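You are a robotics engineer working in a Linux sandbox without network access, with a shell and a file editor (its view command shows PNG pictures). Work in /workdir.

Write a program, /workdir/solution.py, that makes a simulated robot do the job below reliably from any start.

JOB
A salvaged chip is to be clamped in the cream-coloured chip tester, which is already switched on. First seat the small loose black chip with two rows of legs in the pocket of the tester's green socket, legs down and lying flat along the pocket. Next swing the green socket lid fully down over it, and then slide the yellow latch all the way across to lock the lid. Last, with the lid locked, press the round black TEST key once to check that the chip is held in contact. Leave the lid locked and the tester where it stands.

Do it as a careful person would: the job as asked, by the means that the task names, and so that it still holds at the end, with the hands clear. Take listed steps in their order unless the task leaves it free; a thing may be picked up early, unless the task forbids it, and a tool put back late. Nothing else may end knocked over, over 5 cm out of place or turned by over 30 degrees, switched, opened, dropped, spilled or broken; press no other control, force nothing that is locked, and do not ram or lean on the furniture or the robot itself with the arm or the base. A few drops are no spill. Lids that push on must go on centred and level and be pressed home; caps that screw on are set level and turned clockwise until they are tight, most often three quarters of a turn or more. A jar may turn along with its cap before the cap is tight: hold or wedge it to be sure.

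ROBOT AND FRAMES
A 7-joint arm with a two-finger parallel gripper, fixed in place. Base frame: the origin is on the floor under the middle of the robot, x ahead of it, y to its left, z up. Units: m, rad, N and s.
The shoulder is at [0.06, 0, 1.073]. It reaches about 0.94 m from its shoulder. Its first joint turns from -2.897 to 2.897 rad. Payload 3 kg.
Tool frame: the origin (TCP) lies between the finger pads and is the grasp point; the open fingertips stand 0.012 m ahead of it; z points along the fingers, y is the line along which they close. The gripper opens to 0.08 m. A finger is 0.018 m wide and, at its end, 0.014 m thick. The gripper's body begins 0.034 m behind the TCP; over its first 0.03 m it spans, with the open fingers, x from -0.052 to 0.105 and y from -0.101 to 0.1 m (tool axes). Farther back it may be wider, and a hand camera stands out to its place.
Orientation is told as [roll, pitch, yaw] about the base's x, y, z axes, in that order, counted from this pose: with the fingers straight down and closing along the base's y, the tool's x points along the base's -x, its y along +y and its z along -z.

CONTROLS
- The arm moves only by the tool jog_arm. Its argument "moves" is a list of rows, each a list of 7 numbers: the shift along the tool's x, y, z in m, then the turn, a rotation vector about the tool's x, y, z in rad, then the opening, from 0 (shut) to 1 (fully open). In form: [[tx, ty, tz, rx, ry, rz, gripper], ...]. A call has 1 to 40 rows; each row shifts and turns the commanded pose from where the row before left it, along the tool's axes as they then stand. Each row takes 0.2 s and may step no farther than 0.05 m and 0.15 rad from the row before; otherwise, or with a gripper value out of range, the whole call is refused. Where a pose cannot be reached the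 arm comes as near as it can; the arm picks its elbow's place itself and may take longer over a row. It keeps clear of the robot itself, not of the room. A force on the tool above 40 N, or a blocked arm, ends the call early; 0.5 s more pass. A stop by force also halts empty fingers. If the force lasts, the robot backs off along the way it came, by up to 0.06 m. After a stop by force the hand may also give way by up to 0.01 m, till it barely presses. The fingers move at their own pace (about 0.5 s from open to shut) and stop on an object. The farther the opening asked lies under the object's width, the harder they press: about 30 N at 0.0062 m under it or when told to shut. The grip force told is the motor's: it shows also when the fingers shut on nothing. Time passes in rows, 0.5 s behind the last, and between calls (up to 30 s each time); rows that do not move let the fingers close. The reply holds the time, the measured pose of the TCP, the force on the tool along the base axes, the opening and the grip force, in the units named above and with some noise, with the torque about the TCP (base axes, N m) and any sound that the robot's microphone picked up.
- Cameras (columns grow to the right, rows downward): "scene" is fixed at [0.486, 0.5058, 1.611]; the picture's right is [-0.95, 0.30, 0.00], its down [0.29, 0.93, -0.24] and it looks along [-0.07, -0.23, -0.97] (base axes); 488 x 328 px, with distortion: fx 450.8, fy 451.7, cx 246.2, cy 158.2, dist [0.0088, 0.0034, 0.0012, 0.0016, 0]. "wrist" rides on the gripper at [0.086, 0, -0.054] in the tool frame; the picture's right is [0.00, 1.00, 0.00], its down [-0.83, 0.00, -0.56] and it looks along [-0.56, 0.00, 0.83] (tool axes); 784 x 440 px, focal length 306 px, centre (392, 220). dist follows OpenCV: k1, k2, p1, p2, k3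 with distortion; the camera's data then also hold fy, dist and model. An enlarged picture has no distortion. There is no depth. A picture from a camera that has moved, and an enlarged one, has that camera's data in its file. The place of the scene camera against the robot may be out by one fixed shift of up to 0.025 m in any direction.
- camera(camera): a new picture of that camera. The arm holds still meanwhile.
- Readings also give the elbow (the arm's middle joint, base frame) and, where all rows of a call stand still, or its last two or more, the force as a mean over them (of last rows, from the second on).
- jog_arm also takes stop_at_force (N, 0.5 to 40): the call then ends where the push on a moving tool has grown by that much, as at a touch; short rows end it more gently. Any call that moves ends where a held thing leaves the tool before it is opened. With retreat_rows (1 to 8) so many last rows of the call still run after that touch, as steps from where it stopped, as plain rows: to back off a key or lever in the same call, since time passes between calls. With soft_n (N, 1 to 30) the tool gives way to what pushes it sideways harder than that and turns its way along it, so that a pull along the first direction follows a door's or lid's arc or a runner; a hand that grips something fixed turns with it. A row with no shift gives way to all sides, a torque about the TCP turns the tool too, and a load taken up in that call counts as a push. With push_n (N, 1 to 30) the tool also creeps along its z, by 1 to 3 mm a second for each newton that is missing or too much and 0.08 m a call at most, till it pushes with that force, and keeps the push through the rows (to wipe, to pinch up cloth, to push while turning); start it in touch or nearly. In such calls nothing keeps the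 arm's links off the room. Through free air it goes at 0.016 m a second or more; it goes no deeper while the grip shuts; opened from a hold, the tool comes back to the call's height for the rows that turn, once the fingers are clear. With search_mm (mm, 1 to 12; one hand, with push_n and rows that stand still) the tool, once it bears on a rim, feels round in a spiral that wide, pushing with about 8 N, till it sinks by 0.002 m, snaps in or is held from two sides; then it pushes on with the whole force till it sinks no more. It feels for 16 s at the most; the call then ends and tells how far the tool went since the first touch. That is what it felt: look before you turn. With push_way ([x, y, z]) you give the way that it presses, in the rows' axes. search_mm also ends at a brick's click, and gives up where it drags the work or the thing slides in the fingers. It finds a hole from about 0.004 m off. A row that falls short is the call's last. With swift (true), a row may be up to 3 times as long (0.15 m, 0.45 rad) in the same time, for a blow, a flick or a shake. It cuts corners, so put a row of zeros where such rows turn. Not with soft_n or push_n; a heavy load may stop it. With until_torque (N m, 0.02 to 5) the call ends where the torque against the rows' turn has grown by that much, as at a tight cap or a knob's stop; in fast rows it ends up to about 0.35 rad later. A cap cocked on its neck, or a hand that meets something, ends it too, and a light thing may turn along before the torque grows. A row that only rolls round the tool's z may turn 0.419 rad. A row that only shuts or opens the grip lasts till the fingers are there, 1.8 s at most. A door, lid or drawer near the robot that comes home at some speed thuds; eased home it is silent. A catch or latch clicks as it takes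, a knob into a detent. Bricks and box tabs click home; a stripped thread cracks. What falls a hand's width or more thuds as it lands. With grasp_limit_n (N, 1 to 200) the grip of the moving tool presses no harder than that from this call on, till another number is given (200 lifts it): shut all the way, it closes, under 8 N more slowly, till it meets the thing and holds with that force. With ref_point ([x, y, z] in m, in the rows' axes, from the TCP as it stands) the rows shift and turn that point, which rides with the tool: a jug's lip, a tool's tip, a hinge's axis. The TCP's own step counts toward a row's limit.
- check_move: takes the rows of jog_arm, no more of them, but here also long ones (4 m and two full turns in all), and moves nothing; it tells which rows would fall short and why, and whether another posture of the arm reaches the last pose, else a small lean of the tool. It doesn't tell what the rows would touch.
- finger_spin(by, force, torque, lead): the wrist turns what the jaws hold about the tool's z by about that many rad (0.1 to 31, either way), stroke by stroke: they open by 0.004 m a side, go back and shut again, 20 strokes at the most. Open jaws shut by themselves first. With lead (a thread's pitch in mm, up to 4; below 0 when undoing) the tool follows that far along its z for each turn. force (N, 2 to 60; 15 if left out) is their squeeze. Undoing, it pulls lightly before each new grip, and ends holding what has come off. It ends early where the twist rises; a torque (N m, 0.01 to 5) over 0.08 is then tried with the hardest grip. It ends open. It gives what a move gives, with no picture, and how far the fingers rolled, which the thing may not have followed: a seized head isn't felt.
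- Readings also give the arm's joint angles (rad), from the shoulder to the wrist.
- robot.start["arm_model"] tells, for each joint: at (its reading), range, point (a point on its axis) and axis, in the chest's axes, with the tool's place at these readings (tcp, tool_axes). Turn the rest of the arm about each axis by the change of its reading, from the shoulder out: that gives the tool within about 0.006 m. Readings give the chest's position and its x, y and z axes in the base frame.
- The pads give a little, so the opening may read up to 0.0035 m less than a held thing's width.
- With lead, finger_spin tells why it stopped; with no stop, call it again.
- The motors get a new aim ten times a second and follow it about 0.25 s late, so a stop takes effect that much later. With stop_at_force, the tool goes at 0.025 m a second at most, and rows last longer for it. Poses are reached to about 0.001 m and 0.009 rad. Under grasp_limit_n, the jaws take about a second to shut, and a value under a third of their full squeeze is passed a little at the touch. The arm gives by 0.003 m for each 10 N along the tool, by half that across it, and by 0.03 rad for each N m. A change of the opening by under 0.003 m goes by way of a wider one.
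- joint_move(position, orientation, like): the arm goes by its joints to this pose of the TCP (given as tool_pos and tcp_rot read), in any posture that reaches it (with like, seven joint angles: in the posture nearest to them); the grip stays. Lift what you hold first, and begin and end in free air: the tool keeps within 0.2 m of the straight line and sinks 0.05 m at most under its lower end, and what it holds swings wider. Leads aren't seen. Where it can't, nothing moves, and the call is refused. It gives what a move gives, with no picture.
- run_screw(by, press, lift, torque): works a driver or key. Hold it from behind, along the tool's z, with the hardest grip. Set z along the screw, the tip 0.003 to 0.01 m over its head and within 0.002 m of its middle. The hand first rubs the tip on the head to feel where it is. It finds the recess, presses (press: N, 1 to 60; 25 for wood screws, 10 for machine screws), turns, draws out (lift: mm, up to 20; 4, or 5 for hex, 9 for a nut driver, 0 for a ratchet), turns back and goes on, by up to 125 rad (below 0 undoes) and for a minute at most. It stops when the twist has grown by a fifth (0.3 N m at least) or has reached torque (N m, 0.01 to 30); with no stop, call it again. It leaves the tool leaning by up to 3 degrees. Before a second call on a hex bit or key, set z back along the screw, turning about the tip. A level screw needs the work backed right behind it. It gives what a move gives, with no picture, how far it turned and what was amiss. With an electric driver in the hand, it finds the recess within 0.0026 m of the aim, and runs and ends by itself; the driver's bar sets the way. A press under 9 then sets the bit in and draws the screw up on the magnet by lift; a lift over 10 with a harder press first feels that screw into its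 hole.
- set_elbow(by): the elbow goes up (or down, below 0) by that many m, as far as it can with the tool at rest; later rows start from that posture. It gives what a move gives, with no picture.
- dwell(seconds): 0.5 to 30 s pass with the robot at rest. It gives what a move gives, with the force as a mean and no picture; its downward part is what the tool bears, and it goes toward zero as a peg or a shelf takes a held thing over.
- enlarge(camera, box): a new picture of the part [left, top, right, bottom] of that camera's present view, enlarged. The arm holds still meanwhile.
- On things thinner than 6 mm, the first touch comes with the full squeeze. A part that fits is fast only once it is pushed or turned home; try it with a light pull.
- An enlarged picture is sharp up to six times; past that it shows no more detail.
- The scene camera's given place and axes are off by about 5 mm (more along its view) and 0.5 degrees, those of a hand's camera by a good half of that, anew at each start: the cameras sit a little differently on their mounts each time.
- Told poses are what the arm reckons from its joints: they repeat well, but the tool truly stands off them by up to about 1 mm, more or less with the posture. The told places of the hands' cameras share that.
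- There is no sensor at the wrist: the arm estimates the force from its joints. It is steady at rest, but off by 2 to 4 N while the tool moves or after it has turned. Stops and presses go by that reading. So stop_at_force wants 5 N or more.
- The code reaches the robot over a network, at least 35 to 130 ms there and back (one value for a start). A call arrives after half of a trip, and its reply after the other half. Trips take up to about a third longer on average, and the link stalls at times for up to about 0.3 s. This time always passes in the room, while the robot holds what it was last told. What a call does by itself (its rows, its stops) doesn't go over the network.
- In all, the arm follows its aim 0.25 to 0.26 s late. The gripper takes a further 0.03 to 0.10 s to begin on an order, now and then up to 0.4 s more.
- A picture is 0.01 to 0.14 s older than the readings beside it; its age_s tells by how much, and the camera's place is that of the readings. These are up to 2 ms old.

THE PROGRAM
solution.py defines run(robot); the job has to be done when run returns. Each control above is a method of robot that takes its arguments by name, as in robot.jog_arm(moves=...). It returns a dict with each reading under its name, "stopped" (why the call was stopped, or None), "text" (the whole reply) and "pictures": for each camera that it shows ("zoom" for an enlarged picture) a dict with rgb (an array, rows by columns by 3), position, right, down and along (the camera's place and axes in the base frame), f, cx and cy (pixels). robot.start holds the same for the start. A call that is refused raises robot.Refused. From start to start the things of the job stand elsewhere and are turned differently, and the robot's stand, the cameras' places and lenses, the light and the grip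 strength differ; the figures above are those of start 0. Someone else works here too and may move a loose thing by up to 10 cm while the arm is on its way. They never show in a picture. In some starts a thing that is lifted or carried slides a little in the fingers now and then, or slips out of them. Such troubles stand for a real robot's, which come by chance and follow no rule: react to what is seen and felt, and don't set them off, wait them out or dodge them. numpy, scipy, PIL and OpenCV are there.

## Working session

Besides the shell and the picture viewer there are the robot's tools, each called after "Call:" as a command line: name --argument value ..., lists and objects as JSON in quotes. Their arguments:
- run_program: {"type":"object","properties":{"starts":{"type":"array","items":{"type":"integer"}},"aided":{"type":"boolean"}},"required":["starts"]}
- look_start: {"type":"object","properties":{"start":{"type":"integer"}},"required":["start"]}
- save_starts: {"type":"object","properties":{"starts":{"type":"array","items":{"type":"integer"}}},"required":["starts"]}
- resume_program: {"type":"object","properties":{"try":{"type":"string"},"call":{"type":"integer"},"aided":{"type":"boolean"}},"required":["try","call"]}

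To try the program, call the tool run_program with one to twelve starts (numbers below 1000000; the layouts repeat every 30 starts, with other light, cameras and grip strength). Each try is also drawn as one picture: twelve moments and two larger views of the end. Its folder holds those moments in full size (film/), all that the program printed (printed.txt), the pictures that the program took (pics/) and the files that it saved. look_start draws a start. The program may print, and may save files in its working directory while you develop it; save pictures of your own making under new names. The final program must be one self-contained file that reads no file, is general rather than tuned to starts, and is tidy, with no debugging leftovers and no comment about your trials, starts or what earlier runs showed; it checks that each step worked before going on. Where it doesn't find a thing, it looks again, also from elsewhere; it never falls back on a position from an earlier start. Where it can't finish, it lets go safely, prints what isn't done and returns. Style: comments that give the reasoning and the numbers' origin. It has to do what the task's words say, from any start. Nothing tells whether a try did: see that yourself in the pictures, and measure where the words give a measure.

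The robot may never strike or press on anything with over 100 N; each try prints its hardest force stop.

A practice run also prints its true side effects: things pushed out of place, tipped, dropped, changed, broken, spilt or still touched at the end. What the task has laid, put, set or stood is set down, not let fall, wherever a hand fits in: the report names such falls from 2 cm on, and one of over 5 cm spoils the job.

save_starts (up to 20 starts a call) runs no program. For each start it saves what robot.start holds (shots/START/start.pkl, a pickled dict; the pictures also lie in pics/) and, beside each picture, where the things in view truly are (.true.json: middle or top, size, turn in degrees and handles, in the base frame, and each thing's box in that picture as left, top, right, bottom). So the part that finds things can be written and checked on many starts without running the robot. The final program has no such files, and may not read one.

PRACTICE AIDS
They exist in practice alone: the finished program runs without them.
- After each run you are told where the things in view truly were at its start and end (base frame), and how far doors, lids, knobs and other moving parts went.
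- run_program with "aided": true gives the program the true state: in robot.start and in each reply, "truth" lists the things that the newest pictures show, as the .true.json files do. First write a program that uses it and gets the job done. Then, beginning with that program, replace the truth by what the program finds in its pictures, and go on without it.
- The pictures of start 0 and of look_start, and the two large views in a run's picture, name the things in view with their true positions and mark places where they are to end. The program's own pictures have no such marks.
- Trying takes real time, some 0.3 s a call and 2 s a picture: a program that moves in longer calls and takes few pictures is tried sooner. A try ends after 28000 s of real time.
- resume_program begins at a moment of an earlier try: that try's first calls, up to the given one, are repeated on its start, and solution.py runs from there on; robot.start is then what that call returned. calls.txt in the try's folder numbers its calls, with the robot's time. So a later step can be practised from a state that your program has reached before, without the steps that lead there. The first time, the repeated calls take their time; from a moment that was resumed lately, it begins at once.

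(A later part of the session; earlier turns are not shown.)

```bash
cd /workdir && cat dev/src/10_core.py && cat dev/lib.py && cat dev/cal2.py && cat dev/base.py
```

```text
import cv2
import numpy as np
from scipy import ndimage
from scipy.spatial.transform import Rotation

MM = 1e-3
DEG = np.pi / 180
UP = np.array([0.0, 0.0, 1.0])


class Stuck(Exception):
    """A step cannot be finished."""


# ---------------------------------------------------------------- geometry

def mm(*values):
    return np.array(values, float) * MM


def turn(vector):
    return cv2.Rodrigues(np.array(vector, float))[0]


def turn_vector(matrix):
    return Rotation.from_matrix(matrix).as_rotvec()


def wrap(angle, period=2 * np.pi):
    return (angle + period / 2) % period - period / 2


class Pose:
    """Axes R (as columns) and origin p of one frame in another."""

    def __init__(self, R, p):
        self.R, self.p = np.array(R, float), np.array(p, float)

    @staticmethod
    def level(yaw, p):
        return Pose(turn([0, 0, yaw]), p)

    def __call__(self, points):
        return np.asarray(points) @ self.R.T + self.p

    def __matmul__(self, other):
        return Pose(self.R @ other.R, self(other.p))

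    def inverse(self):
        return Pose(self.R.T, -self.R.T @ self.p)

    def nudged(self, step):
        """Shifted by step[:3] and turned by step[3:], both in its own axes."""
        return self @ Pose(turn(step[3:]), step[:3])

    def shifted(self, shift):
        return Pose(self.R, self.p + shift)

    @property
    def yaw(self):
        return np.arctan2(self.R[1, 0], self.R[0, 0])

    @property
    def slant(self):
        return np.arccos(np.clip(self.R[2, 2], -1, 1))


class View:
    """A picture with its camera; pose replaces the camera place that was told."""

    def __init__(self, picture, pose=None):
        self.rgb = np.asarray(picture["rgb"], np.float32)
        axes = np.array([picture["right"], picture["down"], picture["along"]]).T
        self.pose = pose or Pose(turn(turn_vector(axes)), picture["position"])
        self.focal = np.array([picture["f"], picture.get("fy", picture["f"])])
        # The told centre counts from the picture's corner, arrays from a pixel's middle.
        self.centre = np.array([picture["cx"], picture["cy"]]) - 0.5
        self.dist = picture.get("dist")
        self.size = np.array(self.rgb.shape[1::-1])

    def project(self, points):
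        local = (np.asarray(points) - self.pose.p) @ self.pose.R
        xy = local[..., :2] / np.maximum(local[..., 2:], 1e-3)
        if self.dist is not None:
            k1, k2, p1, p2, k3 = self.dist[:5]
            x, y = xy[..., 0], xy[..., 1]
            r2 = np.minimum(x * x + y * y, 1.0)  # the polynomial folds back outside the view
            gain = 1 + r2 * (k1 + r2 * (k2 + r2 * k3))
            xy = np.stack([x * gain + 2 * p1 * x * y + p2 * (r2 + 2 * x * x),
                           y * gain + p1 * (r2 + 2 * y * y) + 2 * p2 * x * y], -1)
        return xy * self.focal + self.centre

    def inside(self, pixels, margin=0):
        return ((pixels >= margin) & (pixels <= self.size - 1 - margin)).all(-1)

    def pixels_per_m(self, point):
        return self.focal[0] / max((point - self.pose.p) @ self.pose.R[:, 2], 1e-3)

    def colours(self, points):
        """Colours at a 2-D array of points, and which of the points are in view."""
        pixels = self.project(points).astype(np.float32)
        rgb = cv2.remap(self.rgb, pixels, None, cv2.INTER_LINEAR, borderMode=cv2.BORDER_REPLICATE)
        return rgb, self.inside(pixels)

    def along_ray(self, point, z):
        """The point at height z that lies on the same line of sight."""
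        ray = point - self.pose.p
        return self.pose.p + ray * (z - self.pose.p[2]) / ray[2]


def plane_grid(pose, half_x, half_y, cell):
    """Points that cover a rectangle in a frame's xy plane; rows run along its y."""
    nx, ny = int(round(half_x / cell)), int(round(half_y / cell))
    x, y = np.meshgrid(np.arange(-nx, nx + 1) * cell, np.arange(-ny, ny + 1) * cell)
    return pose(np.stack([x, y, np.zeros_like(x)], -1))


# ---------------------------------------------------------------- fitting shapes to edges

class Edges:
    """Sample points on a shape's edges, each with the way along it and the way to its bright side."""

    def __init__(self, lines, spacing):
        points, along, bright = [], [], []
        for start, end, side in lines:
            length = np.linalg.norm(end - start)
            count = max(1, int(round(length / spacing)))
            points.extend(start + (end - start) * (i + 0.5) / count for i in range(count))
            along.extend([(end - start) / length] * count)
            bright.extend([side] * count)
        self.points, self.along, self.bright = (np.array(a, float) for a in (points, along, bright))


def find_edges(view, pose, edges, reach):
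    """Looks across each expected edge, up to reach (m), for the step from dark to bright.

    Returns the pixels found, the edges' normals in the picture and a weight for each.
    Red is the channel in which wood, case and metal all outshine black and green plastic.
    """
    at = view.project(pose(edges.points))
    along = view.project(pose(edges.points + 1e-4 * edges.along)) - at
    along /= np.linalg.norm(along, axis=1, keepdims=True) + 1e-12
    normal = along[:, ::-1] * [1, -1]
    bright = view.project(pose(edges.points + 1e-4 * edges.bright)) - at
    normal *= np.sign((normal * bright).sum(1, keepdims=True))
    span = max(3, int(np.ceil(reach * view.pixels_per_m(pose(edges.points.mean(0))))))
    offsets = np.arange(-span - 4, span + 5)
    pixels = (at[:, None, None] + offsets[None, :, None, None] * normal[:, None, None]
              + np.arange(-2, 3)[None, None, :, None] * along[:, None, None])
    profile = ndimage.map_coordinates(view.rgb[..., 0], [pixels[..., 1], pixels[..., 0]],
                                      order=1, mode="nearest").mean(2)
    slope = ndimage.gaussian_filter1d(profile, 1.2, axis=1, order=1)
    # Judged against the local brightness, so that an edge in shadow counts as much as a lit one.
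    contrast = slope / (ndimage.gaussian_filter1d(profile, 1.5, axis=1) + 15)
    peak = (slope >= np.roll(slope, 1, 1)) & (slope > np.roll(slope, -1, 1)) & (abs(offsets) <= span)
    score = np.where(peak, contrast, 0) * (1 - 0.5 * (offsets / span) ** 2)
    rows, best = np.arange(len(at)), np.clip(score.argmax(1), 1, len(offsets) - 2)
    before, top, after = (slope[rows, best + i] for i in (-1, 0, 1))
    shift = offsets[best] + np.clip(0.5 * (after - before) / np.maximum(2 * top - before - after, 1e-6), -1, 1)
    weight = np.clip((score[rows, best] - 0.02) / 0.04, 0, 1) * view.inside(at, 4)
    return at + shift[:, None] * normal, normal, weight


def fit_pose(sights, pose, doubt, reach):
    """Moves a shape till its edges lie on those in the pictures.

    sights pairs each view with the Edges to be seen in it; doubt tells how far each of the six
    freedoms (the shape's own axes) may be off; reach is how far off the edges may be at first.
    Returns the pose and the share of the edge points that were found within 0.2 mm of it.
    """
    step = np.zeros(6)
    prior = np.diag(1 / np.asarray(doubt, float) ** 2)
    scatter = 0.15 * MM  # of one edge point, generous because neighbours err together
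    reaches = [reach]
    while reaches[-1] > 0.4 * MM:
        reaches.append(reaches[-1] * 0.6)
    for reach in reaches + reaches[-1:]:
        found = [find_edges(view, pose.nudged(step), edges, reach) for view, edges in sights]
        weight = np.concatenate([f[2] for f in found])

        def misses(trial):
            moved = pose.nudged(trial)
            return np.concatenate([
                ((view.project(moved(edges.points)) - pixels) * normal).sum(1)
                / view.pixels_per_m(pose(edges.points.mean(0)))
                for (view, edges), (pixels, normal, _) in zip(sights, found)])

        miss = misses(step)
        jacobian = np.array([misses(step + 1e-6 * unit) - miss for unit in np.eye(6)]).T / 1e-6
        for softness in (1.0, 0.5, 0.25, 0.25):
            trust = weight / (1 + (miss / (softness * reach)) ** 2) ** 2 / scatter ** 2
            change = -np.linalg.solve(jacobian.T @ (jacobian * trust[:, None]) + prior,
                                      jacobian.T @ (trust * miss) + prior @ step)
            step, miss = step + change, miss + jacobian @ change
    return pose.nudged(step), float(np.mean((weight > 0.3) & (abs(miss) < 0.2 * MM)))


import glob,pickle,json,sys,time
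for _f in sorted(glob.glob('/workdir/dev/src/*.py')): exec(compile(open(_f).read(),_f,'exec'))
np.set_printoptions(precision=2,suppress=True,linewidth=170)
def load(pat): return {f.split('/')[-2]:pickle.load(open(f,'rb')) for f in sorted(glob.glob(f'/workdir/runs/{pat}*/shots.pkl'))}
def draw(view,pose,edges,reach=.3e-3,im=None):
    im=np.ascontiguousarray(view.rgb[...,::-1]).astype(np.uint8) if im is None else im
    px,n,w=find_edges(view,pose,edges,reach)
    for a,b,c in zip(view.project(pose(edges.points)),px,w):
        ok=c>.3 and np.linalg.norm(a-b)<.2e-3*view.pixels_per_m(pose.p)
        cv2.circle(im,tuple(int(round(x*16)) for x in a),20,(0,255,0) if ok else (0,0,255),-1,cv2.LINE_AA,4)
    return im
def sheet(ims,cols,sc=1,out='/workdir/dev/m.png'):
    H,W=max(i.shape[0] for i in ims),max(i.shape[1] for i in ims); o=[]
    for i in ims:
        c=np.zeros((H,W,3),np.uint8); c[:i.shape[0],:i.shape[1]]=i if i.ndim==3 else i[...,None]; o.append(c)
    while len(o)%cols:o.append(o[0]*0)
    cv2.imwrite(out,cv2.resize(np.vstack([np.hstack(o[i:i+cols]) for i in range(0,len(o),cols)]),None,fx=sc,fy=sc,interpolation=cv2.INTER_AREA))
def vec(p): return np.r_[p.p*1e3,turn_vector(p.R)/DEG]
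exec(open('/workdir/dev/lib.py').read())
from scipy.optimize import least_squares
import itertools
MOUNT=Pose(turn(turn_vector(np.array([[0,1,0],[-.8269,0,-.5623],[-.5623,0,.8269]]).T)),mm(86.3,0,-54.5))
def pad(w,s):
    hw,yo1,yo2,yb1,yb2,yi,zs,dz,dy=8.57,9.42,9.42,8.07,8.07,-.3,10.06,-.1,-.09; zt=-6.
    P=lambda x,y,z: mm(x,s*(w*500+y),z)
    return Edges([(P(7.6,.8,zs+dz),P(7.6,8.6,zs-dz),[0,0,1]),(P(hw-.3,yo1,7),P(hw-.3,yo2,-5),[0,s,0]),(P(7.5,yb1,zt),P(-7.5,yb2,zt),[0,s,0]),(P(-hw,7.3,zt+dy),P(-hw,.6,zt-dy),[-1,0,0]),(P(-hw,yi,-5.3),P(-hw,yi,0),[0,-s,0])],.8e-3)
def mount(l,r):
    p,sh=fit_pose([(View(l,MOUNT),pad(.08,-1)),(View(r,MOUNT),pad(.08,1))],Pose(np.eye(3),[0,0,0]),[4e-3]*3+[.005]*3,7e-3); return p.inverse()@MOUNT
def V(pic,X):
    v=View(pic); v.tool=Pose(v.pose.R@MOUNT.R.T,pic['last']['tool_pos']); v.pose=v.tool@X; return v
def box(lo,hi,b=0):
    lo,hi=mm(*lo),mm(*hi);c=(lo+hi)/2;h=(hi-lo)/2
    return np.array([c+np.array(s)*(h-b*MM) for s in itertools.product((-1,1),repeat=3)]+[[b*MM]*3])
def sock(q): return [box((-20,-q[0],-q[3]),(20,q[0],q[1]),q[2])]
def chip(q):
    L,W,z0,z1,b,lw,lz,ly=q
    return [box((-L,-W,z0),(L,W,z1),b)]+[box((x-lw,min(s*W,s*ly),lz-2.1),(x+lw,max(s*W,s*ly),lz)) for s in(-1,1) for x in (np.arange(8)-3.5)*2.54]
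def samples(parts,view,pose,sp):
    eye=pose.inverse()(view.pose.p);out=[];polys={}
    for k,v in enumerate(parts):
        if k and np.sign(v[0,1])*eye[1]<3.2e-3: continue
        px=view.project(pose(v[:8])).astype(np.float32);h=cv2.convexHull(px,returnPoints=False)[:,0];polys[k]=px[h]
        for i,j in zip(h,np.roll(h,-1)):
            n=int(round(np.linalg.norm(v[i]-v[j])/sp))
            if np.linalg.norm(px[i]-px[j])<.9e-3*view.pixels_per_m(pose.p):continue
            nn=np.cross(v[i]-v[j],v[i]-eye);nn*=np.sign(nn@(v[i]-v[:8].mean(0)))/np.linalg.norm(nn);out+=[(k,i,j,(t+.5)/n,nn) for t in range(n)]
    m=.2e-3*view.pixels_per_m(pose.p);keep=[]
    for s,p in zip(out,view.project(pose(pts(parts,out)))):
        d=lambda k:cv2.pointPolygonTest(polys[k],tuple(map(float,p)),True)
        if (s[0] and d(0)>m-parts[0][8,0]*view.pixels_per_m(pose.p)) or (not s[0] and all(d(k)<-m for k in polys if k)):keep.append(s)
    return keep
def pts(parts,sm): return np.array([parts[k][i]*(1-t)+parts[k][j]*t+nn*parts[k][8,0] for k,i,j,t,nn in sm])
def edges(parts,sm):
    e=Edges([(parts[k][i],parts[k][j],nn*(-1 if k else 1)) for k,i,j,t,nn in sm],1); e.points=pts(parts,sm); return e
S5=load('005')['005_start0'];S6=load('006')['006_start0'];S7=load('007')
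X={k:mount(S['fl'],S['fr']) for k,S in S7.items()};X0=mount(S5['fl1'],S5['fr1'])
def tr(pic,n): return [t for t in pic['last']['truth'] if t['name']==n][0]
def bundle(model,q,sets,sp,free):
    poses=[]
    for vs,p in sets:
        p0=p
        for r in(3e-3,.8e-3): p,sh=fit_pose([(v,edges(model(q),samples(model(q),v,p,sp))) for v in vs],p,[3e-3]*3+[.003,.003,.05],r)
        poses.append(p); print(vec(p0.inverse()@p),round(sh,2),*[vec(p.inverse()@fit_pose([(v,edges(model(q),samples(model(q),v,p,sp)))],p,[3e-3]*3+[.003,.003,.05],1e-3)[0])[:3] for v in vs])
    allv=[(v,fit_pose([(v,edges(model(q),samples(model(q),v,p,sp)))],p,[1e-3]*3+[.003,.003,.05],1e-3)[0],p) for (vs,_),p in zip(sets,poses) for v in vs]
    q0=q.copy()
    for it in range(3):
        SM=[samples(model(q),v,p,sp) for v,p,_ in allv];F=[find_edges(v,p,edges(model(q),sm),.4e-3) for (v,p,_),sm in zip(allv,SM)]
        P0=[pts(model(q),sm) for sm in SM];dP=[np.array([pts(model(q+e*.01),sm)-a for e in np.eye(len(q))])/.01 for sm,a in zip(SM,P0)]
        def res(x):
            r=[(q+x[:len(q)]-q0)/free]
            for i,((v,p,pj),(px,n,w)) in enumerate(zip(allv,F)):
                pp=p.nudged(x[len(q)+6*i:][:6]*1e-3)
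                r+=[((v.project(pp(P0[i]+np.tensordot(x[:len(q)],dP[i],1)))-px)*n).sum(1)*w,np.repeat(pp.R[2,:2]/.01,4)*.5,(pp.p-pj.p)*500]
            return np.concatenate(r)
        o=least_squares(res,np.zeros(len(q)+6*len(allv)),loss='soft_l1',f_scale=.5,max_nfev=12)
        allv=[(v,p.nudged(o.x[len(q)+6*i:][:6]*1e-3),pj) for i,(v,p,pj) in enumerate(allv)];q=q+o.x[:len(q)];print(np.round(q,3).tolist(),np.median(abs(o.fun)))
    return q,allv
if __name__=='__main__':
  if sys.argv[1]=='s':
    sets=[([V(S6[n],X0) for n in ('tz0','tz1','tz2')],Pose.level(-90*DEG,[.645,.4,.774]))]+[([V(S6[n],X0)],Pose.level(-90*DEG,[.645,.4,.774])) for n in('tz4','tz5','tz12')]
    for k,S in S7.items():
        t=tr(S['t0'],'test socket');sets.append(([V(S[n],X[k]) for n in('t0','t1')],Pose.level(t['yaw']*DEG,t['top'])))
    q,allv=bundle(sock,np.array(eval(sys.argv[2])),sets,1e-3,np.array([1,1,.02,.02]));model=sock;sp=1e-3
  else:
    sets=[([V(S6[n],X0) for n in ('c0','c1','c2','c3')],Pose.level(-68*DEG,[.505,.471,.74])),([V(S6['c5'],X0)],Pose.level(-68*DEG,[.505,.471,.76]))]
    for k,S in S7.items():
        t=tr(S['c1'],'logic chip');sets.append(([V(S[n],X[k]) for n in('c0','c1')],Pose.level(t['yaw']*DEG,np.array(t['centre'])-[0,0,.003])))
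    q,allv=bundle(chip,np.array(eval(sys.argv[2])),sets,.4e-3,np.array([1,1,1,.001,.02,1,1,.02]));model=chip;sp=.4e-3
  sheet([draw(v,p,edges(model(q),samples(model(q),v,p,sp))) for v,p,_ in allv[1:10]],3,.7)
import numpy as np, pickle, time
from scipy.spatial.transform import Rotation as Rot
np.set_printoptions(precision=4,suppress=True,linewidth=160)
R0=np.diag([-1.,1,-1])
def pose(r): return np.array(r['tool_pos']), Rot.from_euler('xyz',r['tcp_rot']).as_matrix()@R0
def Rz(a): return Rot.from_euler('z',a).as_matrix()
def Ry(a): return Rot.from_euler('y',a).as_matrix()
def Rx(a): return Rot.from_euler('x',a).as_matrix()
D=np.pi/180
class A:
    def __init__(s,robot): s.r=robot; s.last=robot.start; s.p,s.R=pose(s.last); s.g=1; s.shots={}
    def go(s,p,R=None,g=None,step=.04,hold=0,q=False,**kw):
        p=np.array(p,float)
        R=s.R if R is None else R; g=s.g if g is None else g
        rv=Rot.from_matrix(s.R.T@R).as_rotvec()
        n=int(max(1,np.ceil(np.linalg.norm(p-s.p)/step),np.ceil(np.linalg.norm(rv)/.14)))
        rows=[];Rc=s.R
        for i in range(n):
            rows.append([*(Rc.T@(p-s.p)/n),*(rv/n),g]); Rc=Rc@Rot.from_rotvec(rv/n).as_matrix()
        rows+=[[0]*6+[g]]*hold
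        s.last=s.r.jog_arm(moves=[[float(x) for x in r] for r in rows],**kw); s.g=g
        s.p,s.R=p,R
        mp,mR=pose(s.last)
        if not q: print('t',s.last['time'],'at',mp,'err',np.round((mp-p)*1e3,1),np.round(Rot.from_matrix(mR@R.T).as_rotvec()*1e3),s.last['stopped'],'F',s.last['ft_force'],'w',s.last['width'],s.last['grip_force'],s.last.get('sound',''))
        if s.last['stopped']: s.p,s.R=mp,mR; print(s.last['text'])
    def shot(s,name,cam='wrist',box=None):
        r=s.r.enlarge(camera=cam,box=[float(b) for b in box]) if box is not None else s.r.camera(camera=cam)
        pic=r['pictures']['zoom' if box is not None else cam]
        pic=dict(pic); pic['last']={k:v for k,v in s.last.items() if k!='pictures'}; pic['truth']=r.get('truth'); pic['box']=box
        s.shots[name]=pic; return pic
    def at(s,name,P,z=4,cam='wrist'):
        if cam=='wrist':
            p,R=pose(s.last); c=R.T@(np.array(P)-p)-[.086,0,-.054]
            d=c@[-.563,0,.826]; u,v=392+305.5*c[1]/d,220+305.5*(c@[-.826,0,-.563])/d; W,H=784,440
        else:
            c=s.r.start['pictures']['scene']; x=np.array(P)-c['position']; d=x@c['along']; u,v=c['cx']+c['f']*(x@c['right'])/d,c['cy']+c['f']*(x@c['down'])/d; W,H=488,328
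        w,h=W/z/2,H/z/2; u=np.clip(u,w,W-w); v=np.clip(v,h,H-h)
        return s.shot(name,cam,[u-w,v-h,u+w,v+h])
    def save(s): pickle.dump(s.shots,open('shots.pkl','wb'))
def T(a,n):
    for t in a.last.get('truth',[]):
        if t['name']==n: a.known[n]=t
    return a.known.get(n)
def ori(yaw,tilt): return Rz(yaw)@Ry(tilt)@R0
def stretch(p,R):
    d=R.T@(np.array([.06,0,1.073])-p)+[0,0,.207]
    return np.hypot(np.hypot(d[0],d[1])-.088,d[2])
class B(A):
    def __init__(s,robot): A.__init__(s,robot); s.yaw=0;s.tilt=0;s.known={}
    def to(s,tip,yaw=None,tilt=None,**kw):
        yaw=s.yaw if yaw is None else yaw; tilt=s.tilt if tilt is None else tilt
        n=int(abs(yaw-s.yaw)/1.5)+1; t0=s.p+s.R[:,2]*.012
        for i in range(1,n+1):
            k=i/n;R=ori(s.yaw+(yaw-s.yaw)*k,s.tilt+(tilt-s.tilt)*k); s.go(t0+(tip-t0)*k-R[:,2]*.012,R,**kw)
        s.yaw,s.tilt=yaw,tilt
```

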